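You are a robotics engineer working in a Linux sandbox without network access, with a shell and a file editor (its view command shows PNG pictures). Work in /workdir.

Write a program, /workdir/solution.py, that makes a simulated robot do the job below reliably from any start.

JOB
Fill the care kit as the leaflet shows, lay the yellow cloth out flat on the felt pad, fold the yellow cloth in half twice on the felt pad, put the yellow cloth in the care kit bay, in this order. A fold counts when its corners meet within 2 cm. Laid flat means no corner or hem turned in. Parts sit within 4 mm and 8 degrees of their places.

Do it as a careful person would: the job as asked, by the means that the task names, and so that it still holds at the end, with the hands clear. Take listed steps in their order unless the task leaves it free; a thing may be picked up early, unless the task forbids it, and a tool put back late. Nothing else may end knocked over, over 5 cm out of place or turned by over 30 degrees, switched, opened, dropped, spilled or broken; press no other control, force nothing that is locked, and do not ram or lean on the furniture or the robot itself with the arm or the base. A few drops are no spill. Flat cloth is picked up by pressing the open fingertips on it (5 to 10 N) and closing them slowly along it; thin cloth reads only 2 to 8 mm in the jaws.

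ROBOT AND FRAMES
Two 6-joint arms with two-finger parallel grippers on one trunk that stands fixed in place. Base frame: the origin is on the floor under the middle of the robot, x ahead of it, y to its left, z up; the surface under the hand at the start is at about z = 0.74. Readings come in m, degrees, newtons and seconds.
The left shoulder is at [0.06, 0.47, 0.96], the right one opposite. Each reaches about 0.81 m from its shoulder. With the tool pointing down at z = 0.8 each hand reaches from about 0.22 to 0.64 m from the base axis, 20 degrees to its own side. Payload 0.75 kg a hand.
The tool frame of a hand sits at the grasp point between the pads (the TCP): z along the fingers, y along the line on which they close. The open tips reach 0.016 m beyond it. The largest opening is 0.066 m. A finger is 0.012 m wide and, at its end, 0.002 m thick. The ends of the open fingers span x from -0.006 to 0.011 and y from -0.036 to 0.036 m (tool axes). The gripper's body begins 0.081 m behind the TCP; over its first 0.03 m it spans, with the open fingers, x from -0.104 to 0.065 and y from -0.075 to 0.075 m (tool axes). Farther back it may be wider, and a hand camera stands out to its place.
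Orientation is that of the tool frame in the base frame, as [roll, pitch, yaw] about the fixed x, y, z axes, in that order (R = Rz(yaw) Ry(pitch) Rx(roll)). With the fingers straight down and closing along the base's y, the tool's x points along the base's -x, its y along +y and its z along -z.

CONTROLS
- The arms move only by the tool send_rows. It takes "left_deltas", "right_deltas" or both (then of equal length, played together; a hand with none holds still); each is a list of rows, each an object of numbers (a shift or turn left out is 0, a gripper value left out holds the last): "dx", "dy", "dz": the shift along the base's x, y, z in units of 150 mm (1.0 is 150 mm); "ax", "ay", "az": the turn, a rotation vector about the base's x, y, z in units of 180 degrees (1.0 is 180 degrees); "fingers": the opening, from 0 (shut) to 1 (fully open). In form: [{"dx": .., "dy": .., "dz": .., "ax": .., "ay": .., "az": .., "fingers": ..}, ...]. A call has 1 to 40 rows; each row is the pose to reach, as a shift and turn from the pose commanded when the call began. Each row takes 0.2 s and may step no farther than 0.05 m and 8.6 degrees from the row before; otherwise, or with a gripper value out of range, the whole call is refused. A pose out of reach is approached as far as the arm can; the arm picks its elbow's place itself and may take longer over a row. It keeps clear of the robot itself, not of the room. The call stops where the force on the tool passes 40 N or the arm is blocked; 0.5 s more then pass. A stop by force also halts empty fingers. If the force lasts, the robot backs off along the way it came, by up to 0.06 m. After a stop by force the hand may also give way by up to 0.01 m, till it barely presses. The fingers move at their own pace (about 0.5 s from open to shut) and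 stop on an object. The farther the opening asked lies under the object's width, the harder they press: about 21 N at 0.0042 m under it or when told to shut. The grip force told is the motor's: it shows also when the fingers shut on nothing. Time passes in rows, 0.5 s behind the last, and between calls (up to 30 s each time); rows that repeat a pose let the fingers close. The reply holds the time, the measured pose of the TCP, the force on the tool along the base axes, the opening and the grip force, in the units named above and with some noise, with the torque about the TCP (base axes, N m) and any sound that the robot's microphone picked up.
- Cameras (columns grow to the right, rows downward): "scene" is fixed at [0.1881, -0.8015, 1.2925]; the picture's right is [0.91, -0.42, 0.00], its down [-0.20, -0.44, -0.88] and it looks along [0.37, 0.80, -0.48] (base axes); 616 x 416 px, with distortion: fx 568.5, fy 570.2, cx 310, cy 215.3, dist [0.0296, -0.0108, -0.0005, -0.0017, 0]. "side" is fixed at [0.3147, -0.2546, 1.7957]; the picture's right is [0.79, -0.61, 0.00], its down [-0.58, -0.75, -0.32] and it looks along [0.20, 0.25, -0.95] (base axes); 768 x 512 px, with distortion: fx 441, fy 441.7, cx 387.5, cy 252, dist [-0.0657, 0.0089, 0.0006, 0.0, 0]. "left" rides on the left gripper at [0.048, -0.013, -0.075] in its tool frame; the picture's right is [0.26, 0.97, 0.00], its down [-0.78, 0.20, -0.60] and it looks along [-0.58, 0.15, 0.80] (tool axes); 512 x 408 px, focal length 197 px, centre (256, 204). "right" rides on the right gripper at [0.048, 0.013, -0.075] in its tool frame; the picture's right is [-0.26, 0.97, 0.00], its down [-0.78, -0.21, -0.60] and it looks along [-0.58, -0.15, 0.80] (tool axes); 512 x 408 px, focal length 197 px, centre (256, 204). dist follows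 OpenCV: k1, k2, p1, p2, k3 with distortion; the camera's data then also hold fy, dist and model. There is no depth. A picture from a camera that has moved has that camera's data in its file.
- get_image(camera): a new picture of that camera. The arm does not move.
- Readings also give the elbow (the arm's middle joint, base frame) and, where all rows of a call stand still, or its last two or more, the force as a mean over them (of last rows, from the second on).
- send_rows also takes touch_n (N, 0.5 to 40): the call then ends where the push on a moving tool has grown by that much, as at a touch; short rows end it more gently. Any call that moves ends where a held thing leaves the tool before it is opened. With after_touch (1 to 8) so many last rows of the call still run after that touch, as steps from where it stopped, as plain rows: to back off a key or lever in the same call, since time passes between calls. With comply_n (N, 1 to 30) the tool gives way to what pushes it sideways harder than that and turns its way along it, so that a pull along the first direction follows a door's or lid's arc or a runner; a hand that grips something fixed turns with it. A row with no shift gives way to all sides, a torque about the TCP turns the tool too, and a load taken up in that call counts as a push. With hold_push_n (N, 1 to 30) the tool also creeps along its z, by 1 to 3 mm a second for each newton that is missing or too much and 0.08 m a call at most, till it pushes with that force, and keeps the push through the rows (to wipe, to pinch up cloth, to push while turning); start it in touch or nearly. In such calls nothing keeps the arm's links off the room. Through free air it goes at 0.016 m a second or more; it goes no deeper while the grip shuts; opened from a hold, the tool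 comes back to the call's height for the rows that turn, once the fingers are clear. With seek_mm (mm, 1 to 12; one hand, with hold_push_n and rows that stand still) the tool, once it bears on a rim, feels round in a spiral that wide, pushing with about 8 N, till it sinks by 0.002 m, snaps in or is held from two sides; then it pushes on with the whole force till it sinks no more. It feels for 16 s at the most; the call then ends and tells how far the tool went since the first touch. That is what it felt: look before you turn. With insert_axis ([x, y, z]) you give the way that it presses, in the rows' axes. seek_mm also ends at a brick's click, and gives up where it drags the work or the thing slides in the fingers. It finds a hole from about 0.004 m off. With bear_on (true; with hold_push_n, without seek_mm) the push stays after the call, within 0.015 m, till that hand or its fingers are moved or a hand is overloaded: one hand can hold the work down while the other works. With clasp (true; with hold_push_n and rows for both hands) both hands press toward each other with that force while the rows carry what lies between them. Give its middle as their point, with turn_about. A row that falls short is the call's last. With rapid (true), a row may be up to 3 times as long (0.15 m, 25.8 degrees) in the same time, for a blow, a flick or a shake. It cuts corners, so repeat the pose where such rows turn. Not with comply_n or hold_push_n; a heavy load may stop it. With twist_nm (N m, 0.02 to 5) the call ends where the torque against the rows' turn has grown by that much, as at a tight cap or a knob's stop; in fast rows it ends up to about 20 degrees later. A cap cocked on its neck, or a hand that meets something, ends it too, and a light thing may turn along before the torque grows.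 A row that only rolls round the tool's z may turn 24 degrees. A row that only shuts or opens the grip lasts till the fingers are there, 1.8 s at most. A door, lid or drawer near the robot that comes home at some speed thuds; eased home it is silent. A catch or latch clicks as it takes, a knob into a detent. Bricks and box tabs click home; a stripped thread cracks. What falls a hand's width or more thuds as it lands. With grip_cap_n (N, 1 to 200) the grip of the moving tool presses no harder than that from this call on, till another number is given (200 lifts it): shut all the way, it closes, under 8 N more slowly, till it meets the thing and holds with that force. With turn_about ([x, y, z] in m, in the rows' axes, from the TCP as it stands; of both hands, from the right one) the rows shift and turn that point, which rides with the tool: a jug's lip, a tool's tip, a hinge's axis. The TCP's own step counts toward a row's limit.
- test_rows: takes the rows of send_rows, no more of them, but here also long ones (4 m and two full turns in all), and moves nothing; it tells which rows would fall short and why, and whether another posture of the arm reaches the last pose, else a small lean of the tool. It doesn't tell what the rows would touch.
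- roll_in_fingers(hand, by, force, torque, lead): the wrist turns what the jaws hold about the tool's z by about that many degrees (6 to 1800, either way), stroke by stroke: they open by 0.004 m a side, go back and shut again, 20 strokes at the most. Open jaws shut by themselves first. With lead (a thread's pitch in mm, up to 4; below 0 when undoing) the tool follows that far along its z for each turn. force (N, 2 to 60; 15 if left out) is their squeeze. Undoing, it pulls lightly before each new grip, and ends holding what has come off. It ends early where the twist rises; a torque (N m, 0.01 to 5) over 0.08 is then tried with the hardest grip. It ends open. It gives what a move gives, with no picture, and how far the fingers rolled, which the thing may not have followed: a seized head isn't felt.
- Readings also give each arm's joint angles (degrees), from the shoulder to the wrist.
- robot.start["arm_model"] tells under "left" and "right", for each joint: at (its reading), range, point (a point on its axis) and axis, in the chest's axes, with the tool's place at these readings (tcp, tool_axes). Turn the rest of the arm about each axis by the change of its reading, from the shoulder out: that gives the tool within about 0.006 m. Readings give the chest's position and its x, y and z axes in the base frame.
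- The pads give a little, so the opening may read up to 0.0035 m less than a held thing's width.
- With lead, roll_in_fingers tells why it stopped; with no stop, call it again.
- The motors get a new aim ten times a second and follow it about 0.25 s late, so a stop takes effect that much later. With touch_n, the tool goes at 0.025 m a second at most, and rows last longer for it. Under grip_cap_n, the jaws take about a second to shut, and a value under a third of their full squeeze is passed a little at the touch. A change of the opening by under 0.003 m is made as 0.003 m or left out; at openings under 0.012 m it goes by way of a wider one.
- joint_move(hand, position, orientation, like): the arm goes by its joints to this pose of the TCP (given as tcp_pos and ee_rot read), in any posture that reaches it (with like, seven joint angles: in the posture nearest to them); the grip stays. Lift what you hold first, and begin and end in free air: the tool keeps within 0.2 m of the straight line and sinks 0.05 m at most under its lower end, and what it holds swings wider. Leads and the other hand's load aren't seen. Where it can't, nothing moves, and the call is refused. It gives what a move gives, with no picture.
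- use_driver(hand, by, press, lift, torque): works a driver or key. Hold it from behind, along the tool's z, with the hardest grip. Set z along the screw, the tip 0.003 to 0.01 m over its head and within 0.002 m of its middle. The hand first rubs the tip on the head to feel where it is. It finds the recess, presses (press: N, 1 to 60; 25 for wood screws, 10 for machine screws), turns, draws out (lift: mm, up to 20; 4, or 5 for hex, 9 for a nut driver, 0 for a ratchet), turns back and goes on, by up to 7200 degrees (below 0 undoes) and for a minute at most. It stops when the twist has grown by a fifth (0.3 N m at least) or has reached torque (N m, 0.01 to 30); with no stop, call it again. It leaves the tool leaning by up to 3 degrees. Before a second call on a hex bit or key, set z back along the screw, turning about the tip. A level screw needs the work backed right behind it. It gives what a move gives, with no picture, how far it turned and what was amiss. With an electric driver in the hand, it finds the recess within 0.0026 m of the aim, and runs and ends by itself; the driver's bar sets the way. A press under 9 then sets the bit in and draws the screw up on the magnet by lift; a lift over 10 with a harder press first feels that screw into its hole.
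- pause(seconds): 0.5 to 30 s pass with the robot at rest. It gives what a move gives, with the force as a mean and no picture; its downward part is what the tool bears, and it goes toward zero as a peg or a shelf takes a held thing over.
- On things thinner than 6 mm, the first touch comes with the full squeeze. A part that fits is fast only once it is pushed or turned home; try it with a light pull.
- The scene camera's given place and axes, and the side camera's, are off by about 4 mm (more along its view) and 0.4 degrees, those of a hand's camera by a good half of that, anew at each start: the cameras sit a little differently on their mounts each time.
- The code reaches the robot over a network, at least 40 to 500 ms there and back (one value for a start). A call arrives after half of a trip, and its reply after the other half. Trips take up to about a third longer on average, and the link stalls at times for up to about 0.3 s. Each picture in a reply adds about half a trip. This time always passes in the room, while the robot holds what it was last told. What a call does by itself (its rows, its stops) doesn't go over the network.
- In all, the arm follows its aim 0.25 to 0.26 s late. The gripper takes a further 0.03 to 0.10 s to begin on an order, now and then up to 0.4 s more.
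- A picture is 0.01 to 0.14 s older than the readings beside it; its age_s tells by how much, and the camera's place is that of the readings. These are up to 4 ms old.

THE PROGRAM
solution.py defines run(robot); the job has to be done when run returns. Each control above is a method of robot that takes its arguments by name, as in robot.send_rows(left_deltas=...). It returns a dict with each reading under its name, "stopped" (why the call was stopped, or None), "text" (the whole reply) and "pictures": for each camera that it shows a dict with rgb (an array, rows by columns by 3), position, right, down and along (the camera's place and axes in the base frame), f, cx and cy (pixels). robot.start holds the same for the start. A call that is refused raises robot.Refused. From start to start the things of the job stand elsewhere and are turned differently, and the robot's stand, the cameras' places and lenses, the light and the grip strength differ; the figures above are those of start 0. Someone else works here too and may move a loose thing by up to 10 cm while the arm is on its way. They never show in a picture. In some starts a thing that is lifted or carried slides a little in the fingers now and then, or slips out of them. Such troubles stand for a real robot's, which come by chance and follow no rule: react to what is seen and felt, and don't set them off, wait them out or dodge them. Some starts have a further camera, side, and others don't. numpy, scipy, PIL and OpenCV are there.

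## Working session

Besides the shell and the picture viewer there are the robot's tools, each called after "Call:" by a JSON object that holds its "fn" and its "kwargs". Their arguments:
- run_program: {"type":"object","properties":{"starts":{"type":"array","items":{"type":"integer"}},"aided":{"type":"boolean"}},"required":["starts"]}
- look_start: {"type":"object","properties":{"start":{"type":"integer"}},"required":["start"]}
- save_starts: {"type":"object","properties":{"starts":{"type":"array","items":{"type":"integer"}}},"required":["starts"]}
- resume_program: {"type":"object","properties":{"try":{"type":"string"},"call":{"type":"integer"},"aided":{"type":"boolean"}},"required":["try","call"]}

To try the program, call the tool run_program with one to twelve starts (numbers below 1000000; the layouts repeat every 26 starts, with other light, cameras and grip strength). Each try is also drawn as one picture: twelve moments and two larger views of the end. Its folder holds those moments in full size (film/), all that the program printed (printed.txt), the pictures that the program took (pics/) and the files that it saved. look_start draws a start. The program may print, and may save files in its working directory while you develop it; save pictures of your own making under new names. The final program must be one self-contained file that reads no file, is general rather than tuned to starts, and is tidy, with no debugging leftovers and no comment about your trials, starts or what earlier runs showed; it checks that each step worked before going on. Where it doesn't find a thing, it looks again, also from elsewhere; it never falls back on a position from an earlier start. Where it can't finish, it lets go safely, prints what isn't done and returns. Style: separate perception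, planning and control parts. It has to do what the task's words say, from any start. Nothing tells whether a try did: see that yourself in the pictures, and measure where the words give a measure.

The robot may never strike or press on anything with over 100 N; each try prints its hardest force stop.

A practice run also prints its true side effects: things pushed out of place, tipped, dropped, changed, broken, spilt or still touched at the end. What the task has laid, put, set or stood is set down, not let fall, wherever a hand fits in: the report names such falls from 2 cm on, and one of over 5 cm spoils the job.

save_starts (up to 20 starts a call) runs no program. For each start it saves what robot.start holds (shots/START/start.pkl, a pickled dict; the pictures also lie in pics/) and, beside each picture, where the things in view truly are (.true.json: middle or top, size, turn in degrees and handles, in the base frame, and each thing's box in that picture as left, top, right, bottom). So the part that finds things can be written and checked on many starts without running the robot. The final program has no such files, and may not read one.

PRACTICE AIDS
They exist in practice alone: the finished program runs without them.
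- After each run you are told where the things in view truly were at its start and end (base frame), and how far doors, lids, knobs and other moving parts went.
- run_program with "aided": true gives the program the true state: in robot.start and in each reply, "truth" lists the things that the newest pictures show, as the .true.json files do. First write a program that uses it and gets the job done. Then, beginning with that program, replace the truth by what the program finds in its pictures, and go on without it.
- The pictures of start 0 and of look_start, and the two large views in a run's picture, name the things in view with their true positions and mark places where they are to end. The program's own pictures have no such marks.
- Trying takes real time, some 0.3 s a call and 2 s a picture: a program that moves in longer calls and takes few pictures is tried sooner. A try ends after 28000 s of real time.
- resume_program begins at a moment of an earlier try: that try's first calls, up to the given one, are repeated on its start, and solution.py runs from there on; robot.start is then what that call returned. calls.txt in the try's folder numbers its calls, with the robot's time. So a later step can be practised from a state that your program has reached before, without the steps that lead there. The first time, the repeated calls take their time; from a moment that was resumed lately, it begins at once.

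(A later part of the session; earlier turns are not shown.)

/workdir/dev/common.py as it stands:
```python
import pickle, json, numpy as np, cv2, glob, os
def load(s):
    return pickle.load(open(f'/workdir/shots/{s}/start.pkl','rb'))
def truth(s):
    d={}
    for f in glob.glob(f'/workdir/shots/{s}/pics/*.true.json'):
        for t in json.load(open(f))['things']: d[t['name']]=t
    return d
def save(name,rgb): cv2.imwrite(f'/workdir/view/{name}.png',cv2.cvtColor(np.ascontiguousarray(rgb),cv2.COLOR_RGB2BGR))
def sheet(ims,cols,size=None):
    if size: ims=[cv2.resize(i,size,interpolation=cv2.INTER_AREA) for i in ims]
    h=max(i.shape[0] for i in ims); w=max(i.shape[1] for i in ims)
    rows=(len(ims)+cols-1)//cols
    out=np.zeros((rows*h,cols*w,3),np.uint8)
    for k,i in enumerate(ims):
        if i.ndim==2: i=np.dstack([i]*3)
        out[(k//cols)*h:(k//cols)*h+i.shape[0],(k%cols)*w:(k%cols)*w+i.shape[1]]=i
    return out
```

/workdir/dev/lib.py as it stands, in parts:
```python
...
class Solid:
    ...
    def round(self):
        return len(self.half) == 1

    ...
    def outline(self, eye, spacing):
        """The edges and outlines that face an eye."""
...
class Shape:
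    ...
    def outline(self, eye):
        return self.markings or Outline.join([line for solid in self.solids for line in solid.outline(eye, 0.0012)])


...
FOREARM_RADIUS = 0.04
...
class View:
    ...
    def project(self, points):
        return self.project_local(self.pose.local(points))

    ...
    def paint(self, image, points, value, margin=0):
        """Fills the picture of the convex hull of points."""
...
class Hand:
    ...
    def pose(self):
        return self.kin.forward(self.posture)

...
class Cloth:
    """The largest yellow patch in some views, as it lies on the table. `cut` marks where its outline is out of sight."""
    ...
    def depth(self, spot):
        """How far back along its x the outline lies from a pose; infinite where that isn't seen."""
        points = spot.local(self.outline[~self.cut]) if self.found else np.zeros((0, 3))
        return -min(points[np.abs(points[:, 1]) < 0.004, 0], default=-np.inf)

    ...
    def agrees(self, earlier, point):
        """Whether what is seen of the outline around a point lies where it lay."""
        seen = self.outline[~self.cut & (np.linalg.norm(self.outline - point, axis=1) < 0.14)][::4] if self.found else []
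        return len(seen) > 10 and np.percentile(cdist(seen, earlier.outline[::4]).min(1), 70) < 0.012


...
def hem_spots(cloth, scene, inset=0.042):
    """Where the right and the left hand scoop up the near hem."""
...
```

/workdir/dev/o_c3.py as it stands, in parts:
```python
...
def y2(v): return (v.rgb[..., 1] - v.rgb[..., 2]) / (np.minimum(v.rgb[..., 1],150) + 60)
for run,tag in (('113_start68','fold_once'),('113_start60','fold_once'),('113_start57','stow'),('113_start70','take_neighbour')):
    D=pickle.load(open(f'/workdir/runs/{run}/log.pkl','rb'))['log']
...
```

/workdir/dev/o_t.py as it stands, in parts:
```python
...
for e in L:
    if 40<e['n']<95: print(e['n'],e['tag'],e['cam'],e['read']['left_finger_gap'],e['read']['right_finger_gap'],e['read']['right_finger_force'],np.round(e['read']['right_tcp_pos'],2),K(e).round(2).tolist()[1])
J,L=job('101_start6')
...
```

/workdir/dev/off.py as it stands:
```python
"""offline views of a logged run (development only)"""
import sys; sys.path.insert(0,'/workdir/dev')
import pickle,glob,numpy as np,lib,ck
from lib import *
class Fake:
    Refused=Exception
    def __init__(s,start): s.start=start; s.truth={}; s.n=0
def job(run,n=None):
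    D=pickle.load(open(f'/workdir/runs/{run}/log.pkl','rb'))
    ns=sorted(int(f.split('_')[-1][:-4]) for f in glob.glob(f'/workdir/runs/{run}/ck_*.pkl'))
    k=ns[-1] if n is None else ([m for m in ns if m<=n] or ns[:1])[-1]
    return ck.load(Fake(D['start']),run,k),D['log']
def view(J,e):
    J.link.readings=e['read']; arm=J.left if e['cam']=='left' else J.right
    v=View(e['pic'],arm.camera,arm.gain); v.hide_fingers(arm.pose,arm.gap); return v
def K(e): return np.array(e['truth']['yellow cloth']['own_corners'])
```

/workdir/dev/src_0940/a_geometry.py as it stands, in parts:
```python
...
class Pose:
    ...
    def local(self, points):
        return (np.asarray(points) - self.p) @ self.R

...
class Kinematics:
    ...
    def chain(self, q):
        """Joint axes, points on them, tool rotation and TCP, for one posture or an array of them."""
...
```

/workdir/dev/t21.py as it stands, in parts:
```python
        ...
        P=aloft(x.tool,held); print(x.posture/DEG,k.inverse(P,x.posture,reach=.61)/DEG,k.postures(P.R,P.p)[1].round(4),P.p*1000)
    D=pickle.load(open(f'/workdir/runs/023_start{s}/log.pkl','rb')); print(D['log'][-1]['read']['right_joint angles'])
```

```bash
cd /workdir/dev; sed -n 330,670p src/c_perception.py
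```

```text
    def landmark(self, name):
        yaw, x, y = self.state[self.at[name]]
        return upright(x, y, TABLE, yaw)

    def loosen(self, key, spread, kept=1.0):
        at = self.at[key]
        self.state[at] *= kept
        self.doubt[at] *= kept
        self.doubt[:, at] *= kept
        self.doubt[at, at] += np.diag(np.square(spread))

    def place(self, name, pose):
        self.loosen(name, self.LOOSE, kept=0)
        self.state[self.at[name]] = pose.yaw, pose.p[0], pose.p[1]

    def moved(self, hand, angle):
        kept = np.exp(-angle / (40 * DEG))
        self.loosen((hand, "play"), self.SPREADS["play"] * np.sqrt(1 - kept ** 2), kept)

    def effects(self, eye, pose, landmark=None):
        """How each unknown moves a thing in the sight of a hand's camera; without a landmark, the hand itself."""
        axes, points, R, _ = eye.kin.chain(eye.posture)
        J = np.zeros((6, len(self.state)))
        J[:, self.at[eye.hand, "seat"]] = -freedom(pose, R.T, R.T, pivot=eye.camera.p)
        if landmark:
            joints = -np.vstack([axes.T, np.cross(axes, pose.p - points).T])
            J[:, self.at[eye.hand, "offsets"]] = J[:, self.at[eye.hand, "play"]] = joints
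            J[:, self.at[landmark]] = sliding(pose, 1, 1)
        return J

    def basis(self, J):
        return np.linalg.cholesky(J @ self.doubt @ J.T + 1e-12 * np.eye(6))

    def learn(self, J, step, doubt=None):
        gain = self.doubt @ np.linalg.solve(self.basis(J), J).T
        self.state += gain @ step
        if doubt is not None:
            self.doubt -= gain @ (np.eye(6) - doubt) @ gain.T


class Hand:
    """Where a hand and its camera truly are, by its readings and the calibration. `held` is a part in the tool's frame."""

    held = None

    def __init__(self, link, hand, calibration):
        start = link.robot.start
        self.link, self.hand, self.calibration = link, hand, calibration
        self.kin = Kinematics(start["arm_model"][hand], np.array(start["chest position"]))
        self.mount = self._read_pose().inverse() @ camera_pose(start["pictures"][hand])
        self.gain, self.seated = None, False
        self.last_look = self.joints

    def _read_pose(self):
        readings = self.link.readings
        rotation = Rotation.from_euler("xyz", readings[self.hand + "_ee_rot"], degrees=True)
        return Pose(rotation.as_matrix(), np.array(readings[self.hand + "_tcp_pos"]))

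    @property
    def joints(self):
        """The joint readings, sharpened by the finer reading of the tool's place."""
        q = np.array(self.link.readings[self.hand + "_joint angles"])[Kinematics.JOINTS] * DEG
        weights = np.repeat([1 / (0.1 * DEG), 1 / 0.00015], 3)
        A = np.vstack([self.kin.jacobian(q) * weights[:, None], np.eye(6) / (0.04 * DEG)])
        b = np.r_[self.kin.forward(q).step_to(self._read_pose()) * weights, np.zeros(6)]
        return q + np.linalg.lstsq(A, b, rcond=None)[0]

    @property
    def offsets(self):
        return self.calibration.offsets(self.hand)

    @property
    def posture(self):
        return self.joints + self.offsets

    @property
    def pose(self):
        return self.kin.forward(self.posture)

    @property
    def seat(self):
        return self.mount.nudged(self.calibration.seat(self.hand))

    @property
    def camera(self):
        return self.pose @ self.seat

    @property
    def gap(self):
        return self.link.readings[self.hand + "_finger_gap"]

    @property
    def load(self):
        return [Thing(self.held.shape, self.pose @ self.held.pose)] if self.held else []

    def look(self):
        picture = self.link.picture(self.hand)
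        self.calibration.moved(self.hand, np.abs(self.joints - self.last_look).max())
        self.last_look = self.joints
        if self.gain is None:
            self.gain = table_gain(picture["rgb"])
        view = View(picture, self.camera, self.gain)
        view.hide_fingers(self.pose, self.gap)
        return view

    def register_fingers(self, view):
        """Finds the camera's seat from a picture of the open fingers. Tells whether they were made out."""
        mirror = [1, np.sign(self.mount.p[1]), 1]
        outline = Outline.join([Outline.of_lines(edge * mirror, 0.001) for edge in FINGER_EDGES])
        view.clear[:] = 1
        for last in (False, True):
            J = self.calibration.effects(self, self.pose)
            fit = fit_outline(view, outline, self.pose, self.calibration.basis(J), noise=1.2)
            if fit.support > 0.7:
                self.calibration.learn(J, fit.step, fit.doubt if last else None)
                view.pose = self.camera
        view.hide_fingers(self.pose, self.gap)
        return fit.support > 0.7

    def register(self, view, name, others):
        """Corrects the calibration, and the view's pose with it, by a landmark.

        Tells whether that was where it should be, or None if too little of it is in sight."""
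        before, found = self.calibration.state.copy(), None
        J = self.calibration.effects(self, self.calibration.landmark(name), name)
        rough = np.linalg.norm(self.calibration.basis(J)[3:]) > 0.006
        for stage in ("colours", "outline", "last")[0 if rough else 2:]:
            thing = Thing(SHAPES[name], self.calibration.landmark(name))
            J = self.calibration.effects(self, thing.pose, name)
            basis, (outline, share) = self.calibration.basis(J), visible_outline(view, thing, others)
            if len(outline.points) < 50 or share < (0.4 if rough or name == "pad" else 0):
                break
            if stage == "colours":
                step = climb(lambda R, p, _: colour_match(view, thing.shape, R, p, 3)[0], thing.pose, 1.5 * basis) * 1.5
            elif stage == "outline":
                step = fit_edges(view, outline, thing.pose, basis, seek_edges(view, outline, thing.pose, basis / 2) / 2).step
            else:
                fit = fit_outline(view, outline, thing.pose, basis)
                step, found = fit.step, fit.support > (0.78 if rough else 0.68) and fit.step @ fit.step < 50
                if len(outline.points) < 90 and (not found or step @ step > 12):
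                    found = None
                LOG(f"   reg {self.hand} {name} r{int(rough)} sup {fit.support:.2f} n {fit.count} chi {step @ step:.1f}") if not found or step @ step > 10 or fit.support < .8 else 0
            self.calibration.learn(J, step, fit.doubt if found else None)
            view.pose = self.camera
        if not found:
            self.calibration.state = before
            view.pose = self.camera
        return found


def LOG(*words):
    print(*words, file=open("log.txt", "a"))


class Scene:
    """Where the things are believed to be. `riders` are the parts in the tray, with their poses in its frame."""

    LANDMARKS = ("tray", "pad")
    GROUNDS = ("tray", "pad", "stick block")

    def __init__(self, link, calibration):
        self.link, self.calibration = link, calibration
        self.things, self.riders = {}, {}
        self.table_edge = None

    def others(self, *names):
        return [thing for name, thing in self.things.items() if name not in names]

    def put(self, name, pose):
        self.things[name] = Thing(SHAPES[name], pose)

    def ground(self, points):
        """The points dropped onto the table, the pad or the floor of the bay."""
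        height = TABLE
        for name, area, level in (("pad", PAD.solids[0], FELT), ("tray", BAY, TABLE + BAY.bottom)):
            within = np.abs(self.things[name].pose.local(points)[..., :2] - area.centre) < area.half
            height = np.where(within.all(-1), level, height)
        return np.concatenate([points[..., :2], height[..., None]], -1)

    def surface(self, points):
        """The points dropped onto the ground or the top of the tray."""
        dropped = self.ground(points)
        dropped[(self.from_tray(points) < 0) & (dropped[..., 2] == TABLE), 2] += TRAY_HEIGHT
        return dropped

    def from_tray(self, points):
        """How far points lie outside of the tray's outline."""
        return (np.abs(self.things["tray"].pose.local(points)[..., :2]) - TRAY.solids[0].half).max(-1)

    def from_pad_edge(self, points):
        beyond = np.abs(self.things["pad"].pose.local(points)[..., :2]) - PAD.solids[0].half
        return np.abs(beyond.max(-1))

    def _follow_landmarks(self):
        for name in self.things.keys() & self.LANDMARKS:
            self.put(name, self.calibration.landmark(name))
        for name, pose in self.riders.items():
            self.put(name, self.things["tray"].pose @ pose)

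    def _expect(self, views, name, covered=True):
        covers = [thing for other, thing in self.things.items() if other not in (name, *self.GROUNDS)]
        for view in views:
            view.expect([self.things[ground] for ground in self.GROUNDS if ground != name and ground in self.things],
                        covers if covered else [])

    def _register(self, hand, view, name):
        """Where a landmark isn't quite where it should be, it is tried whether it has been nudged."""
        found = hand.register(view, name, self.others(name) + hand.load)
        if found is False and name == "tray":
            doubt = self.calibration.doubt.copy()
            self.calibration.loosen(name, [DEG, 0.004, 0.004])
            found = bool(hand.register(view, name, self.others(name) + hand.load))
            LOG("   nudged?", found)
            self.calibration.doubt = self.calibration.doubt if found else doubt
        return found

    def fixed_view(self):
        picture = self.link.picture("scene")
        return View(picture, camera_pose(picture), table_gain(picture["rgb"]))

    def look(self, hand):
        """A picture from a hand, its pose corrected by the landmarks in it."""
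        view = hand.look()
        if not hand.seated and hand.gap > OPENING - 0.002:
            hand.seated = hand.register_fingers(view)
        clear, view.registered = view.clear, {}
        cloth = cv2.morphologyEx((view.yellowness(np.inf) > 0.3).astype(np.uint8), cv2.MORPH_OPEN, np.ones((7, 7)))
        view.clear = clear * (1 - cv2.dilate(cloth, np.ones((13, 13))))
        for name in self.LANDMARKS:
            if name in self.things:
                self._expect([view], name)
                view.registered[name] = self._register(hand, view, name)
        view.clear = clear
        self._follow_landmarks()
        return view

    def find_landmark(self, name, hand, view):
        """Looks for the tray or the pad anywhere in a hand's view. Tells whether it was found."""
        views, before = [view, self.fixed_view()], self.calibration.landmark(name)
        self._expect(views, name, covered=False)
        pose = search(views, SHAPES[name], [STANDING], range(-60, 91, 30)).pose
        for turn in (0, np.pi, np.pi / 2):
            self.calibration.place(name, pose @ upright(0, 0, 0, turn))
            riders = [Thing(SHAPES[rider], self.calibration.landmark("tray") @ seat) for rider, seat in self.riders.items()]
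            if hand.register(view, name, self.others(name, *self.riders) + riders):
                self.put(name, pose)
                self._follow_landmarks()
                return True
        self.calibration.place(name, before)
        return False

    def find(self, name, views, fallen=False):
        """Looks for a loose thing anywhere; a fallen one may lie, and on the tray too. Tells how well it shows, if at all."""
        self.things.pop(name, None)
        shape = SHAPES[name]
        self._expect(views, name)
        rest, turns = (LEAFLET_REST, [0]) if shape is LEAFLET else (STANDING, [0] if shape.round else range(0, 180, 30))
        found = [search(views, shape, [rest], turns, self.surface if fallen else None)]
        found += [search(views, shape, [rest], range(0, 360, 30), self.surface) for rest in shape.rests() if fallen]
        scores = [colour_score(views, shape, thing.pose.R[None], thing.pose.p[None])[0] for thing in found]
        evidence, pixels = colour_support(views, found[np.argmax(scores)])
        LOG(f"   find {name} {np.round(scores, 1)} {found[np.argmax(scores)].middle.round(3)} {evidence:.1f} {pixels:.0f}")
        if evidence < 1.8 or pixels < 150:
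            return 0
        self.things[name] = found[np.argmax(scores)]
        return evidence

    def find_apart(self, names, views):
        """Looks for things that stand, the plainest first, so that none is taken for another."""
        shown = {}
        for name in names:
            shown[name] = self.find(name, views)
            self.things.pop(name, None)
        for name in sorted(names, key=lambda name: -shown[name]):
            self.find(name, views)

    def find_sticks(self, sticks, views):
        """Tells sticks apart, in the holes of their block."""
        self._expect(views, "stick block", covered=False)
        block = self.things["stick block"]
        block = self.things["stick block"] = fit_colours(views, block, sliding(block.pose, 0.004, 4 * DEG))
        self._expect(views, None, covered=False)
        holes = block.pose.apply(STICK_HOLES)
        scores = np.array([colour_score(views, stick.shape, block.pose.R[None], holes) for stick in sticks]).reshape(-1, 4)
        for row, hole in zip(*linear_sum_assignment(-scores)):
            LOG(f"   stick {sticks[row].name} {scores[row].round(1)}")
            self.put(sticks[row].name, Pose(block.pose.R, holes[hole]))

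    def misses(self, view, name):
        """Whether a view shows that a thing is not where it is believed to be."""
        self._expect([view], name)
        evidence, pixels = colour_support([view], self.things[name])
        if pixels > 250 and evidence < 1:
            LOG(f"   weak {name} {evidence:.1f} {pixels:.0f}")
        return pixels > 250 and evidence < -1.2

    def refine(self, name, view):
        """Fits a thing anew to a close view. Tells whether it was there."""
        thing, others = self.things[name], self.others(name)
        self._expect([view], name, covered=False)
        turn = 1e-4 if thing.shape.round and thing.pose.R[2, 2] ** 2 > 0.5 else 3 * DEG
        on_tray = self.from_tray(thing.middle) < 0
        tilt = 5 * DEG if on_tray else 1e-4
        basis = freedom(thing.pose, np.diag([tilt, tilt, turn]), np.diag([0.003, 0.003, 0.0003]), thing.middle)
        fits = [fit_outline(view, visible_outline(view, start, others)[0], start.pose, basis)
                for start in (thing, fit_colours([view], thing, basis[:, 2:5] * 1.5))]
        fit = max(fits, key=lambda fit: fit.support)
        evidence, pixels = colour_support([view], Thing(thing.shape, fit.pose))
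        LOG(f"   refine {[(round(float(f.support), 2), ((f.pose.p - thing.pose.p) * 1000).round(1).tolist()) for f in fits]} n {fit.count} col {evidence:.1f} {pixels:.0f}")
        if (evidence < 0.8 and not on_tray) or fit.support < 0.3:
            return False
        self.put(name, fit.pose)
        return True

    def stands(self, name, view):
        """Whether a part in the tray is seen to stand where it belongs, as far as it is in sight."""
        thing = self.things[name]
        outline = visible_outline(view, thing, self.others(name, "tray"))[0]
        outline = outline.where(thing.pose.apply(outline.points)[:, 2] > TABLE + TRAY_HEIGHT + 0.002)
        play = freedom(thing.pose, np.eye(3) * 1.2 * DEG, np.diag([0.0008, 0.0008, 0.0004]))
        support = fit_outline(view, outline, thing.pose, play).support
        LOG(f"   stands {name} {support:.2f} {len(outline.points)}") if support < 0.6 else 0
        return len(outline.points) < 15 or support > 0.45

    def fit_held(self, hand, view, afresh):
        """How a part sits in the fingers. Unless it is fitted afresh, only a plain slide changes the belief."""
        tool, (part,) = hand.pose, hand.load
        x, y, z = tool.R.T
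        fits = []
        for turn, shift in ((0.1 * DEG, 0.0001), (1 * DEG, 0.001), (6 * DEG, 0.005)):
            basis = freedom(part.pose, [y * turn, x * 0.6 * DEG, z * 0.6 * DEG], [x * shift, z * shift, y * 0.0005], tool.apply(PADS))
            fits.append(fit_outline(view, visible_outline(view, part)[0], part.pose, basis, noise=1.5))
        LOG(f"   held {[(round(float(f.support), 2), (hand.held.pose.step_to(tool.inverse() @ f.pose) * [57, 57, 57, 1000, 1000, 1000]).round(1).tolist()) for f in fits[1:]]} stay {fits[0].support:.2f} n {fits[0].count}")
        choice = np.argmax([fit.support - handicap for fit, handicap in zip(fits, (1 if afresh else -0.1, 0, 0.08))])
        return Thing(part.shape, tool.inverse() @ fits[choice].pose) if choice and fits[choice].support > 0.3 else hand.held
```

```bash
cd /workdir/dev; cat > t60.py <<'E'
from off import *
from common import save,sheet
ims=[]
for run,n in (('113_start68',126),('113_start60',651)):
    J,L=job(run,n)
    es=[e for e in L if n-4<=e['n']<=n+1]
    print([(e['n'],e['cam'],e['tag']) for e in es])
    es=[e for e in L if e['n']<=n and e['cam'] in('left','right')][-2:]
    C=[]
    for e in es:
        v=view(J,e); c=Cloth([v],J.scene); C.append(c); im=e['pic']['rgb'].copy()
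        if c.found:
            for p,cut in zip(v.project(c.outline+[0,0,.005]),c.cut): cv2.circle(im,tuple(int(x) for x in p),0,(255,0,255) if cut else (0,255,0),-1)
        ims.append(im)
    print(c.found,c.area,c.cut.mean())
    seen=c.outline[~c.cut]; print(np.percentile(cdist(seen,C[0].outline).min(1),[10,30,50,70,90]))
save('a',sheet(ims,2))
E
PYTHONPATH=.:$PYTHONPATH python t60.py
```

```text
[(123, 'left', 'slide'), (126, 'right', 'fold_once')]
True 0.059352999999999996 0.46064623032311514
[0.00120387 0.00326016 0.0050759  0.03078089 0.04626439]
[(648, 'left', 'put_down'), (651, 'right', 'fold_once')]
True 0.059113 0.38666666666666666
[0.01708771 0.02517502 0.05492643 0.12832664 0.15397581]
```

View /workdir/view/a.png

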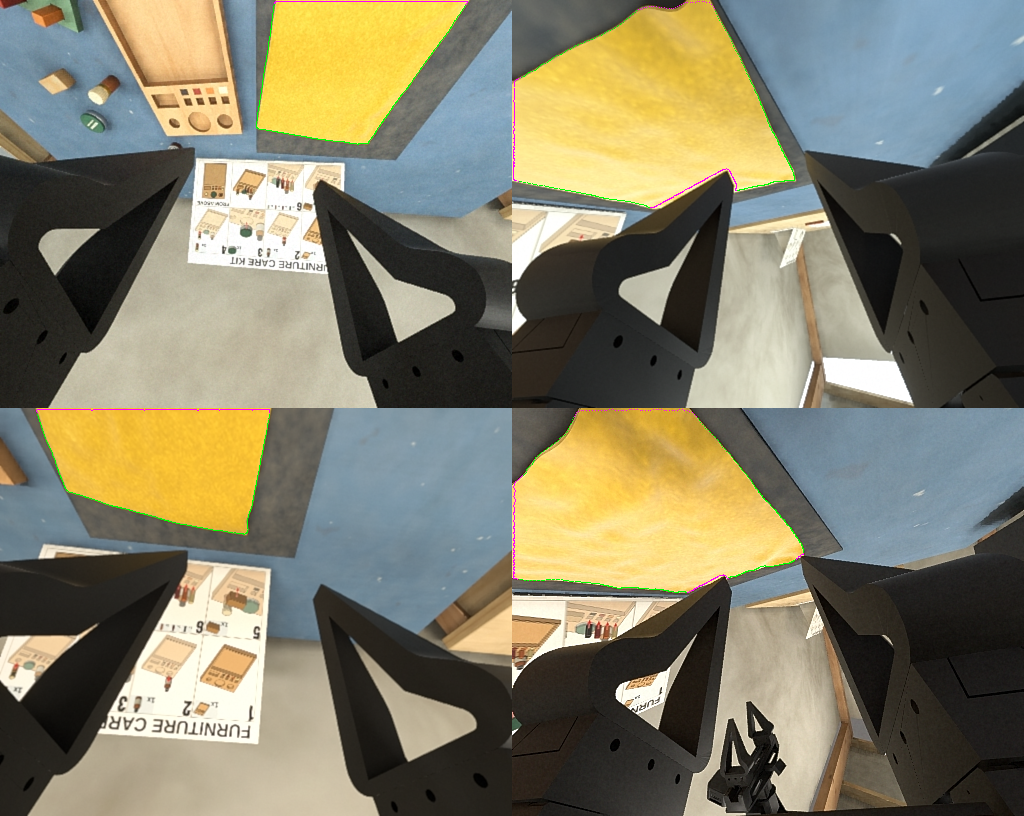

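```bash
cd /workdir/dev; sed -n 95,196p src/a_geometry.py; grep -n "FOREARM_RADIUS =\|^GRIPPER\|^BALLS\|^BODY_POINTS\|^TIPS\|^PADS" -A3 src/*.py | head -50; cat > t61.py <<'E'
from off import *
from common import save,sheet
ims=[]
for run,n in (('113_start68',126),('113_start60',651)):
    J,L=job(run,n)
    e=[e for e in L if e['n']==n][0]
    v=view(J,e); im=e['pic']['rgb'].copy(); arm=J.right
    _,j,_,_=arm.kin.chain(arm.posture); print(v.pose.local(j).round(3), v.pose.p)
    cube=np.array(list(itertools.product((-1,1),repeat=3)))
    m=np.zeros(im.shape[:2],np.float32)
    v.paint(m,(j[2:4,None]+FOREARM_RADIUS*cube).reshape(-1,3),1)
    im[m>0,0]=255
    K0=K(e); 
    for a,b in zip(K0,np.roll(K0,1,0)):
        for p in v.project(np.linspace(a,b,200)): cv2.circle(im,tuple(int(x) for x in p),0,(0,0,255),-1)
    print(K0)
    ims.append(im)
save('a',sheet(ims,2))
E
PYTHONPATH=.:$PYTHONPATH python t61.py
```

```text
    @property
    def yaw(self):
        return np.arctan2(self.R[1, 0], self.R[0, 0])


def upright(x, y, z, yaw=0.0):
    return Pose(rot_z(yaw), np.array([x, y, z], float))


def freedom(pose, turns=(), shifts=(), pivot=None):
    """Nudges of a pose, one a column: turns about axes through a pivot, and shifts."""
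    arm = np.zeros(3) if pivot is None else pose.p - pivot
    columns = [np.r_[turn, np.cross(turn, arm)] for turn in turns]
    return np.array(columns + [np.r_[0, 0, 0, shift] for shift in shifts]).T


def sliding(pose, shift, turn):
    """The freedom of a thing that rests on a level surface."""
    return freedom(pose, [UP * turn], np.eye(3)[:2] * shift)


class Kinematics:
    """One arm: waist, shoulder, elbow and a spherical wrist. Joint values are its readings in radians."""

    JOINTS = [0, 1, 3, 4, 5, 6]
    REACH = 0.600
    INWARD = 78 * DEG                          # beyond this the forearm meets the trunk
    EASY = np.array([0, 0, 0, 0, 1.0, 0])      # picks the posture with the wrist bent downward

    def __init__(self, model, chest):
        points = np.array(model["point"]) + chest
        self.side = float(np.sign(model["axis"][0][2]))
        self.shoulder = points[1]
        upper = points[3] - points[1]
        self.upper = np.linalg.norm(upper)
        self.fore = np.linalg.norm(points[5] - points[3])
        self.hand = np.linalg.norm(np.array(model["tcp"]) + chest - points[5])
        outward = upper @ heading_vector(self.side * model["at"][0] * DEG)
        self.crook = np.arctan2(outward, upper[2]) - model["at"][1] * DEG
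        self.limits = np.array(model["range"])[self.JOINTS] * DEG
        self.limits[0, 1] = self.INWARD

    def chain(self, q):
        """Joint axes, points on them, tool rotation and TCP, for one posture or an array of them."""
        q = np.asarray(q, float)
        waist = rot_z(self.side * q[..., 0])
        upper = waist @ rot_y(q[..., 1] + self.crook)
        fore = waist @ rot_y(q[..., 1] + q[..., 2])
        rolled = fore @ rot_z(self.side * q[..., 3])
        tool = rolled @ rot_y(q[..., 4]) @ rot_z(self.side * q[..., 5])
        elbow = self.shoulder + self.upper * upper[..., 2]
        wrist = elbow + self.fore * fore[..., 2]
        shoulder = np.broadcast_to(self.shoulder, elbow.shape)
        axes = [self.side * waist[..., 2], waist[..., 1], waist[..., 1],
                self.side * fore[..., 2], rolled[..., 1], self.side * tool[..., 2]]
        points = [shoulder, shoulder, elbow, wrist, wrist, wrist]
        return np.stack(axes, -2), np.stack(points, -2), tool, wrist + self.hand * tool[..., 2]

    def forward(self, q):
        return Pose(*self.chain(q)[2:])

    def jacobian(self, q):
        axes, points, _, tcp = self.chain(q)
        return np.vstack([axes.T, np.cross(axes, tcp - points).T])

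    def postures(self, R, p):
        """Both elbow-up postures for tool poses, shape (..., 2, 6), and the wrist's distance from the shoulder."""
        w = p - self.hand * R[..., 2] - self.shoulder
        azimuth = np.arctan2(w[..., 1], w[..., 0])
        span = np.linalg.norm(w, axis=-1)
        cosine = (span ** 2 - self.upper ** 2 - self.fore ** 2) / (2 * self.upper * self.fore)
        bend = np.arccos(np.clip(cosine, -1, 1))
        upper = np.arctan2(np.hypot(w[..., 0], w[..., 1]), w[..., 2]) - np.arctan2(
            self.fore * np.sin(bend), self.upper + self.fore * np.cos(bend))
        M = np.swapaxes(rot_z(azimuth) @ rot_y(upper + bend), -1, -2) @ R
        pitch = np.arccos(np.clip(M[..., 2, 2], -1, 1))
        roll = np.arctan2(M[..., 1, 2], M[..., 0, 2])
        spin = np.arctan2(M[..., 2, 1], -M[..., 2, 0])
        arm = [self.side * azimuth, upper - self.crook, bend + self.crook]
        plain = np.stack(arm + [self.side * roll, pitch, self.side * spin], -1)
        flipped = np.stack(arm + [wrap(self.side * roll + np.pi), -pitch, wrap(self.side * spin + np.pi)], -1)
        return np.stack([plain, flipped], -2), span

    def within_limits(self, q, margin=3 * DEG):
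        return np.all((q > self.limits[:, 0] + margin) & (q < self.limits[:, 1] - margin), axis=-1)

    def inverse(self, pose, near, reach=REACH, margin=3 * DEG):
        """The posture for a pose that lies nearest to `near`, or None where there is none."""
        options, span = self.postures(pose.R, pose.p)
        options = [q for q in options if self.within_limits(q, margin)]
        if span > reach or not options:
            return None
        return min(options, key=lambda q: np.abs(q - near).sum())

    def gravity_torque(self, q):
        axes, points, _, tcp = self.chain(q)
        links = [(0.8, (points[1] + points[2]) / 2, 2), (0.75, (points[2] + points[3]) / 2, 3),
                 (0.6, (points[3] + tcp) / 2, 6)]
        torque = np.zeros(6)
        for mass, centre, carriers in links:
            torque[:carriers] -= 9.81 * mass * (axes * np.cross(centre - points, UP)).sum(1)[:carriers]
        return torque
src/b_models.py:287:GRIPPER = np.array([[[-30, -75, -105], [30, 75, -76]], [[30, -32, -105], [66, 32, -72]],
src/b_models.py-288-                    [[-118, -25, -140], [-30, 25, -90]], [[-34, -34, -200], [34, 34, -105]]]) / 1000
src/b_models.py-289-# The whole gripper as balls: x, y, z and radius.
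src/b_models.py:290:BALLS = np.array([[0, -48, -90, 36], [0, 0, -90, 36], [0, 48, -90, 36], [46, 0, -89, 34], [-55, 0, -115, 34],
src/b_models.py-291-                  [-95, 0, -115, 34], [0, 0, -135, 45], [0, 0, -185, 45], [0, 0, -50, 28]]) / 1000
src/b_models.py:292:FOREARM_RADIUS = 0.04
src/b_models.py:293:PADS = np.array([0.002, 0.0, 0.006])       # the point between the fingers that is laid on a part's axis
src/b_models.py:294:TIPS = np.array([0.003, 0.0, 0.0165])
src/b_models.py-295-OPENING = 0.066
--
src/d_planning.py:18:BODY_POINTS = np.vstack([_wireframe(np.array(list(itertools.product(*box.T))), 0.022) for box in GRIPPER]
src/d_planning.py-19-                        + [list(itertools.product(*box.T)) for box in GRIPPER])
src/d_planning.py-20-
src/d_planning.py-21-
[[ 0.071 -0.032 -0.611]
 [ 0.071 -0.032 -0.611]
 [ 0.051  0.145 -0.362]
 [-0.001  0.113 -0.068]
 [-0.001  0.113 -0.068]
 [-0.001  0.113 -0.068]] [0.34803803 0.06316555 0.85166474]
[[0.412 0.383 0.75 ]
 [0.681 0.356 0.744]
 [0.653 0.081 0.744]
 [0.381 0.117 0.746]]
[[-0.027  0.086 -0.628]
 [-0.027  0.086 -0.628]
 [ 0.008  0.212 -0.351]
 [ 0.001  0.113 -0.068]
 [ 0.001  0.113 -0.068]
 [ 0.001  0.113 -0.068]] [0.34355631 0.08385425 0.83776727]
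[[0.694 0.358 0.744]
 [0.655 0.086 0.745]
 [0.386 0.126 0.744]
 [0.429 0.39  0.755]]
```

View /workdir/view/a.png

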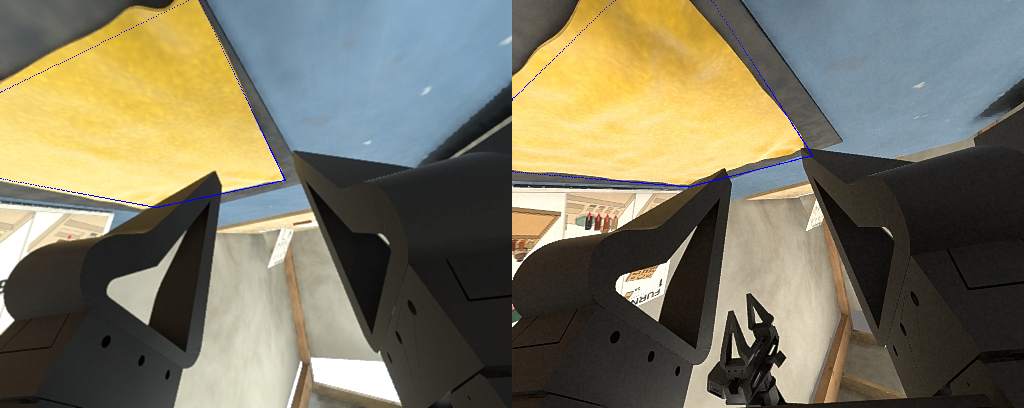

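```bash
cd /workdir/dev; cat > t60.py <<'E'
from off import *
from common import save,sheet
for run,n in (('113_start68',126),('113_start60',651)):
    J,L=job(run,n+1)
    es=[e for e in L if n-8<=e['n']<=n]; print([(e['n'],e['cam']) for e in es])
    cloth=Cloth([view(J,e) for e in es[:-1]],J.scene); seen=Cloth([view(J,es[-1])],J.scene)
    spots=hem_spots(cloth,J.scene); s=spots[0]; print(s.p,seen.depth(s),seen.agrees(cloth,s.p),cloth.cut.mean())
    pts=seen.outline[~seen.cut & (np.linalg.norm(seen.outline - s.p, axis=1) < 0.14)]
    print(len(pts),np.percentile(cdist(pts,cloth.outline).min(1),[10,30,50,70,90]))
    print(seen.outline[::25,:2].round(3).tolist(), seen.cut[::25].astype(int))
E
PYTHONPATH=.:$PYTHONPATH python t60.py
```

```text
[(121, 'left'), (123, 'left'), (126, 'right')]
[0.40593759 0.14826591 0.743     ] 0.021640625940448608 True 0.0
249 [0.00032285 0.00052517 0.00090395 0.00209416 0.00302333]
[[0.494, 0.098], [0.518, 0.104], [0.542, 0.111], [0.566, 0.118], [0.59, 0.125], [0.614, 0.132], [0.638, 0.139], [0.661, 0.147], [0.665, 0.171], [0.668, 0.196], [0.672, 0.221], [0.679, 0.244], [0.677, 0.269], [0.681, 0.293], [0.69, 0.316], [0.688, 0.329], [0.666, 0.324], [0.644, 0.316], [0.621, 0.312], [0.598, 0.304], [0.576, 0.297], [0.552, 0.292], [0.528, 0.285], [0.505, 0.277], [0.481, 0.273], [0.487, 0.295], [0.496, 0.318], [0.506, 0.34], [0.521, 0.36], [0.502, 0.368], [0.478, 0.373], [0.454, 0.374], [0.434, 0.385], [0.417, 0.387], [0.412, 0.363], [0.408, 0.338], [0.406, 0.314], [0.403, 0.289], [0.4, 0.264], [0.397, 0.239], [0.394, 0.215], [0.39, 0.19], [0.387, 0.166], [0.384, 0.141], [0.386, 0.118], [0.408, 0.108], [0.433, 0.106], [0.458, 0.102], [0.482, 0.1]] [1 1 1 1 1 1 1 1 0 0 0 0 0 0 0 1 1 1 1 1 1 1 1 1 1 1 1 1 1 0 0 0 0 0 0 0 0
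 0 0 0 0 0 0 0 1 1 0 0 0]
[(644, 'left'), (646, 'left'), (648, 'left'), (651, 'right')]
[0.41829825 0.16261175 0.743     ] 0.02044558659740866 True 0.0
212 [0.00045706 0.00099874 0.00130134 0.00212345 0.00426637]
[[0.487, 0.105], [0.512, 0.107], [0.536, 0.11], [0.561, 0.113], [0.586, 0.115], [0.61, 0.118], [0.635, 0.12], [0.657, 0.128], [0.649, 0.15], [0.651, 0.174], [0.658, 0.197], [0.669, 0.218], [0.66, 0.24], [0.666, 0.264], [0.664, 0.284], [0.673, 0.306], [0.669, 0.329], [0.657, 0.34], [0.634, 0.333], [0.611, 0.329], [0.587, 0.325], [0.564, 0.32], [0.564, 0.337], [0.554, 0.348], [0.53, 0.346], [0.51, 0.351], [0.492, 0.357], [0.474, 0.372], [0.452, 0.375], [0.433, 0.361], [0.424, 0.338], [0.418, 0.314], [0.414, 0.289], [0.41, 0.265], [0.408, 0.24], [0.405, 0.215], [0.402, 0.191], [0.398, 0.166], [0.397, 0.141], [0.415, 0.124], [0.436, 0.113], [0.46, 0.109], [0.485, 0.106]] [1 1 1 1 1 1 1 0 0 0 0 0 0 0 0 0 0 1 1 1 1 1 1 0 0 0 0 0 0 1 0 0 0 0 0 0 0
 0 1 1 0 0 1]
```

```bash
cd /workdir/dev; cat > t62.py <<'E'
from off import *
from common import save,sheet
import sys
ims=[]
for run,lo,hi in (('113_start70',75,86),('113_start52',77,88),('113_start73',123,134)):
    D=pickle.load(open(f'/workdir/runs/{run}/log.pkl','rb'))
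    print(sorted(int(f.split('_')[-1][:-4]) for f in glob.glob(f'/workdir/runs/{run}/ck_*.pkl'))[:5])
    for e in D['log']:
        if lo<=e['n']<=hi:
            im=e['pic']['rgb'].copy(); cv2.putText(im,f"{run} {e['n']}",(4,14),0,.5,(255,0,0),1); ims.append(im); print(e['n'],e['read']['right_joint angles'],e['read']['right_tcp_pos'])
save('a',sheet(ims,3))
E
PYTHONPATH=.:$PYTHONPATH python t62.py; sed -n 1,243p src/d_planning.py
```

```text
[361, 440, 453, 481, 494]
75 [13.6, 50.9, 0.0, 48.5, 1.2, 50.3, -4.8] [0.7075, -0.3097, 0.8814]
77 [40.4, 52.0, 0.0, 46.8, -4.5, 51.4, 5.9] [0.5779, -0.046, 0.879]
78 [40.4, 52.0, 0.0, 46.8, -4.5, 51.4, 5.9] [0.5779, -0.046, 0.879]
80 [39.9, 57.0, 0.0, 50.3, -4.0, 43.0, 5.9] [0.5792, -0.0474, 0.8109]
[405, 484, 497, 525, 538]
77 [10.1, 52.2, 0.0, 44.1, 1.9, 58.4, -10.2] [0.7065, -0.3494, 0.8838]
79 [33.7, 52.0, 0.0, 45.2, -0.9, 56.6, -3.6] [0.6097, -0.106, 0.8814]
80 [33.7, 52.0, 0.0, 45.2, -0.9, 56.6, -3.6] [0.6097, -0.106, 0.8814]
82 [33.4, 55.8, 0.0, 51.3, -0.6, 46.5, -3.9] [0.6096, -0.1096, 0.8129]
[415, 497, 510, 522, 532]
123 [11.7, 41.6, 0.0, 68.0, 18.1, 40.2, -47.8] [0.6679, -0.303, 0.8776]
125 [42.2, 57.0, 0.0, 39.1, -4.2, 47.0, -6.7] [0.5873, -0.0057, 0.8824]
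126 [42.2, 57.0, 0.0, 39.1, -4.2, 47.0, -6.7] [0.5873, -0.0057, 0.8824]
128 [41.8, 60.9, 0.0, 44.4, -3.2, 37.5, -7.7] [0.5877, -0.0082, 0.8157]


# ======================================================================================
# Planning: clearances, grasps and places to look from
# ======================================================================================

CLEAR_HEIGHT = TABLE + 0.115      # over everything on the table but the leaflet


def _wireframe(corners, spacing):
    """Points on all lines between corners."""
    points = [np.linspace(a, b, int(np.linalg.norm(b - a) / spacing) + 2) for a, b in itertools.combinations(corners, 2)]
    points = np.vstack(points)
    return points[np.unique(np.round(points / spacing), axis=0, return_index=True)[1]]


FINGER_POINTS = np.vstack([FINGER[0], _wireframe(FINGER[0], 0.005), _wireframe(FINGER[1][:6], 0.012)])
BODY_POINTS = np.vstack([_wireframe(np.array(list(itertools.product(*box.T))), 0.022) for box in GRIPPER]
                        + [list(itertools.product(*box.T)) for box in GRIPPER])


def finger_points(gap):
    return np.vstack([(FINGER_POINTS + [0, gap / 2, 0]) * [1, side, 1] for side in (1, -1)])


class Limb:
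    """An arm where it stands, or that much lower, as a thing for the other one to keep clear of."""

    def __init__(self, hand, lower=0.0):
        _, joints, _, _ = hand.kin.chain(hand.posture)
        self.balls = np.vstack([hand.pose.apply(BALLS[:, :3]), np.linspace(joints[2], joints[3], 8)]) - UP * lower
        self.radii = np.r_[BALLS[:, 3], np.full(8, FOREARM_RADIUS)] + 0.01
        self.middle, self.extent = joints[3], 0.35

    def distance(self, points):
        return (np.linalg.norm(points[..., None, :] - self.balls, axis=-1) - self.radii).min(-1)


def room(points, things, floor=TABLE):
    """How far points are from the things and from a floor."""
    free = points[..., 2] - floor
    for thing in things:
        near = np.linalg.norm(points - thing.middle, axis=-1) < thing.extent + 0.07
        free[near] = np.minimum(free[near], thing.distance(points[near]))
    return np.minimum(free, 0.07)


def clearance(kin, postures, gap, things, target=None, floor=TABLE):
    """For each posture, how far the arm keeps from the things. The fingers may be close to the target."""
    _, joints, R, tcp = kin.chain(postures)
    around = [*things, target] if target else things
    fingers = room(finger_points(gap) @ R.swapaxes(-1, -2) + tcp[:, None], things, floor).min(1)
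    body = room(BODY_POINTS @ R.swapaxes(-1, -2) + tcp[:, None], around, floor).min(1)
    forearm = room(np.linspace(joints[:, 2], joints[:, 3], 8, axis=1), around, floor).min(1) - FOREARM_RADIUS
    return np.min([fingers, body - 0.004, forearm], axis=0)


def lowest(pose, held=None):
    """The height of the lowest point of the gripper and of a thing that it holds."""
    points = [finger_points(OPENING), BODY_POINTS] + ([held.pose.apply(held.shape.corners)] if held else [])
    return pose.apply(np.vstack(points))[:, 2].min()


def aloft(arm, pose):
    """The pose raised till the hand can travel over everything, and drawn in where that is out of reach."""
    pose = pose.raised(max(0.0, CLEAR_HEIGHT - lowest(pose, arm.held)))
    wrist = pose.p - arm.kin.hand * pose.R[:, 2] - arm.kin.shoulder
    excess = np.hypot(*wrist[:2]) - np.sqrt((arm.kin.REACH - 0.002) ** 2 - wrist[2] ** 2)
    return pose.shifted(-unit(wrist * [1, 1, 0]) * max(0, excess))


def workable(kin, R, p):
    """For many poses: the handier posture, and how awkward it is (infinite where there is none)."""
    options, span = kin.postures(R, p)
    strain = (np.abs(options[..., 3]) / (70 * DEG)) ** 2 + (np.abs(options[..., 5]) / (140 * DEG)) ** 4
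    strain += np.maximum(0, 30 - np.abs(options[..., 4]) / DEG) / 10
    strain += (np.maximum(0, span - 0.57)[..., None] / 0.016) ** 2
    strain[~kin.within_limits(options) | (span > kin.REACH)[..., None] | (np.abs(options[..., 4]) < 10 * DEG)] = np.inf
    choice = np.argmin(strain, axis=-1)
    rows = np.arange(len(choice))
    return options[rows, choice], strain[rows, choice]


@dataclass
class Grasp:
    """A way to hold a part. Grasps of the same `hold` sit alike on the part, but for its symmetry."""

    arm: object
    hold: tuple
    tool: Pose
    posture: np.ndarray
    width: float
    gap: float
    cost: float


def grasps(arm, part, pose, things, spares):
    """All ways in which an arm can hold a part at a pose, the fingers open beyond it by one of the spares."""
    azimuths = range(0, 360, 10 if part.shape.round else 90)
    ways = np.array(list(itertools.product(azimuths, range(0, 91, 5), part.grips)))
    R = pose.R @ tool_rotation(ways[:, 0] * DEG, ways[:, 1] * DEG)
    p = pose.apply(UP * ways[:, 2:]) - R @ PADS
    postures, costs = workable(arm.kin, R, p)
    raised, raised_costs = workable(arm.kin, R, p + UP * 0.08)
    costs += 2 * (np.abs(arm.kin.postures(R, p + UP * 0.12)[0] - postures[:, None]).max(-1).min(-1) > 50 * DEG)
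    costs += (np.maximum(0, np.abs(ways[:, 1] - 15) - 8) / 24) ** 2 + 20 * (ways[:, 2] - part.grips[0])
    usable = np.isfinite(costs + raised_costs) & (np.abs(raised - postures).max(1) < 50 * DEG) & (np.abs(R[:, 2, 1]) < 0.2)
    widths = np.round([part.width(azimuth * DEG, height) for azimuth, _, height in ways], 4)
    found, upright_things = [], [thing for thing in things if thing.shape.height > 0.02 and thing.shape is not TRAY]
    for width in set(widths[usable]):
        left = np.flatnonzero(usable & (widths == width))
        for rank, spare in enumerate(spares):
            if not len(left):
                break
            gap = min(width + spare, OPENING)
            free = clearance(arm.kin, postures[left], gap, things, Thing(part.shape, pose))
            apart = clearance(arm.kin, postures[left], gap, upright_things, floor=0)
            fits = (free > 0.0012) & (apart > (0.0015 if spare == spares[-1] else 0.007))
            crowding = np.maximum(0, 0.008 - free) / 0.006 + (np.maximum(0, 0.009 - apart) / 0.0045) ** 2
            for i, extra in zip(left[fits], crowding[fits]):
                facing = round(ways[i, 0] % (part.symmetry / DEG)) if part.symmetry else 0
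                cost = costs[i] + extra + rank / 2 + 15 * width
                found.append(Grasp(arm, (arm.hand, facing, *ways[i, 1:]), Pose(R[i], p[i]), postures[i], width, gap, cost))
            left = left[~fits]
    return found


def pair_up(picks, places):
    """The cheapest pick and place that hold the part in the same way, as (cost, pick, place), or None."""
    picks, places = ({grasp.hold: grasp for grasp in sorted(options, key=lambda grasp: -grasp.cost)}
                     for options in (picks, places))
    pairs = [(picks[hold].cost + places[hold].cost, picks[hold], places[hold]) for hold in picks.keys() & places.keys()]
    return min(pairs, key=lambda pair: pair[0], default=None)


PICK_SPARE, PLACE_SPARE = (0.022, 0.010), (0.014, 0.005)


def free_spots(arms, part, things, count=4):
    """Some poses in which a part may be stood on the bare table, within reach of the arms."""
    spots = np.array(list(itertools.product(np.arange(0.30, 0.68, 0.02), np.arange(-0.46, 0.46, 0.02), [TABLE + 0.002])))
    space = np.min([thing.distance(spots) for thing in things], axis=0) - part.shape.radius
    stretch = np.max([np.linalg.norm(spots - arm.kin.shoulder, axis=1) for arm in arms], axis=0)
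    merit = np.where(space > 0.015, np.minimum(space, 0.07) - np.maximum(stretch, 0.55), -np.inf)
    for _ in range(count):
        spot = spots[np.argmax(merit)]
        merit[np.linalg.norm(spots - spot, axis=1) < 0.05] = -np.inf
        yield from (upright(*spot[:2], TABLE, yaw) for yaw in np.arange(0, max(part.symmetry, 0.1), 22.5 * DEG))


def plan_carry(arms, part, start, goal, things):
    """The next carry of a part toward its goal, as (pick, relay), or None.

    Where no one grasp does for both ends, the part is first stood on a free spot of the table: the relay."""
    picks = [grasp for arm in arms for grasp in grasps(arm, part, start, things, PICK_SPARE)]
    places = [grasp for arm in arms for grasp in grasps(arm, part, goal, things, PLACE_SPARE)]
    if not picks or not places:
        return None
    direct = pair_up(picks, places)
    if direct and direct[0] < 16:
        return direct[1], None
    plans = [(direct[0] - 6, direct[1], None)] if direct else []
    first, second = (min(options, key=lambda grasp: grasp.cost).arm for options in (picks, places))
    for relay in free_spots((first, second), part, things):
        there = pair_up(picks, grasps(first, part, relay, things, PICK_SPARE))
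        onward = there and pair_up(grasps(second, part, relay, things, PICK_SPARE), places)
        if onward:
            plans.append((there[0] + onward[0], there[1], relay))
    return min(plans, key=lambda plan: plan[0])[1:] if plans else None


def plan_place(pick, part, poses, things, spares):
    """The best grasp that holds a part as it was picked, at one of some poses; or None."""
    pair = pair_up([pick], [grasp for pose in poses for grasp in grasps(pick.arm, part, pose, things, spares)])
    return pair and pair[2]


def tray_can_slide(tray, shift, things):
    rim = tray.apply(Outline.of_lines(TRAY.solids[0].rim(0.002), 0.005).points)
    before, swept = rim, np.linspace(rim, rim + shift, 8)
    return swept[..., 0].min() > min(0.285, before[:, 0].min()) - 0.001 and all(
        thing.distance(swept).min() > min(0.006, thing.distance(before).min() - 0.001) for thing in things)


def plan_tray_shift(arms, parts, tray, things):
    """The least shift of the tray that brings the pockets of some parts within reach; none if no shift does."""
    def within_reach(pose, limit):
        seats = [Thing(part.shape, pose @ part.seat) for part in PARTS]
        return all(any(grasp.cost < limit for arm in arms for grasp in grasps(
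            arm, part, pose @ part.seat, [Thing(TRAY, pose)] + seats[:PARTS.index(part)], PLACE_SPARE)) for part in parts)

    if not within_reach(tray, 7):
        for length, turn in itertools.product((0.025, 0.037, 0.05, 0.065, 0.08, 0.1, 0.12, 0.14), (30, 0, -30)):
            shift = -length * heading_vector(tray.yaw + turn * DEG)
            if tray_can_slide(tray, shift, things) and within_reach(tray.shifted(shift), 5.8):
                return shift
    return np.zeros(3)


def hover_pose(kin, grasp, things):
    """Where to wait before a grasp: over it, and drawn back as far as lets the camera see the part."""
    for back in (0.04, 0.03, 0.02, 0.01):
        pose = grasp.tool.shifted(UP * (0.03 + 0.04 - back) - back * grasp.tool.R[:, 2])
        posture = kin.inverse(pose, grasp.posture)
        if posture is not None and clearance(kin, posture[None], grasp.gap, things)[0] > 0.006:
            return pose
    return grasp.tool.raised(0.06)


def viewpoint(arm, target, distance, turn=0.0, lean=5 * DEG, things=()):
    """A posture, near the wished one, whose camera sees a target over the fingers."""
    outward = target - arm.kin.shoulder
    ways = np.array(list(itertools.product(np.arange(-120, 121, 10) * DEG, np.arange(-20, 71, 5) * DEG,
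                                           distance * np.array([0.8, 0.9, 1, 1.15, 1.3, 1.6, 2]))))
    R = tool_rotation(np.arctan2(outward[1], outward[0]) + ways[:, 0], ways[:, 1])
    sight = arm.mount.R @ unit([0, -0.45, 1])
    p = target - R @ arm.mount.p - (R @ sight) * ways[:, 2:]
    postures, costs = workable(arm.kin, R, p)
    costs = 0.3 * costs + ((ways[:, 0] - turn) / 0.4) ** 2 + ((ways[:, 1] - lean) / 0.25) ** 2
    costs += (np.log(ways[:, 2] / distance) / 0.15) ** 2
    for i in np.argsort(costs)[:np.isfinite(costs).sum()]:
        if lowest(Pose(R[i], p[i]), arm.held) > CLEAR_HEIGHT and clearance(arm.kin, postures[i:i + 1], OPENING, things)[0] > 0.025:
            return postures[i]
    return None


def route(kin, start, end, things, held=None):
    """The postures to swing through so that the arm, and what it holds, stay clear of the things."""
    def free(a, b):
        postures = np.linspace(a, b, int(np.abs(b - a).max() / (4 * DEG)) + 3)
        space = clearance(kin, postures, OPENING, things)
        if held:
            _, _, R, tcp = kin.chain(postures)
            load = held.pose.apply(held.shape.corners[::3]) @ R.swapaxes(-1, -2) + tcp[:, None]
            space = np.minimum(space, room(load, things).min(1))
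        return space.min() - min(0.015, space[0] - 0.002, space[-1] - 0.002)

    if free(start, end) >= 0:
        return [end]
    lifts = itertools.product(np.arange(0, 31, 6) * DEG, np.arange(-20, 21, 10) * DEG)
    vias = [(start + end) / 2 + [0, -shoulder, elbow, 0, 0, 0] for shoulder, elbow in lifts]
    vias = [via for via in vias if kin.within_limits(via) and via[2] > kin.crook + 15 * DEG]
    return [max(vias, key=lambda via: min(0, free(start, via), free(via, end))), end]
```

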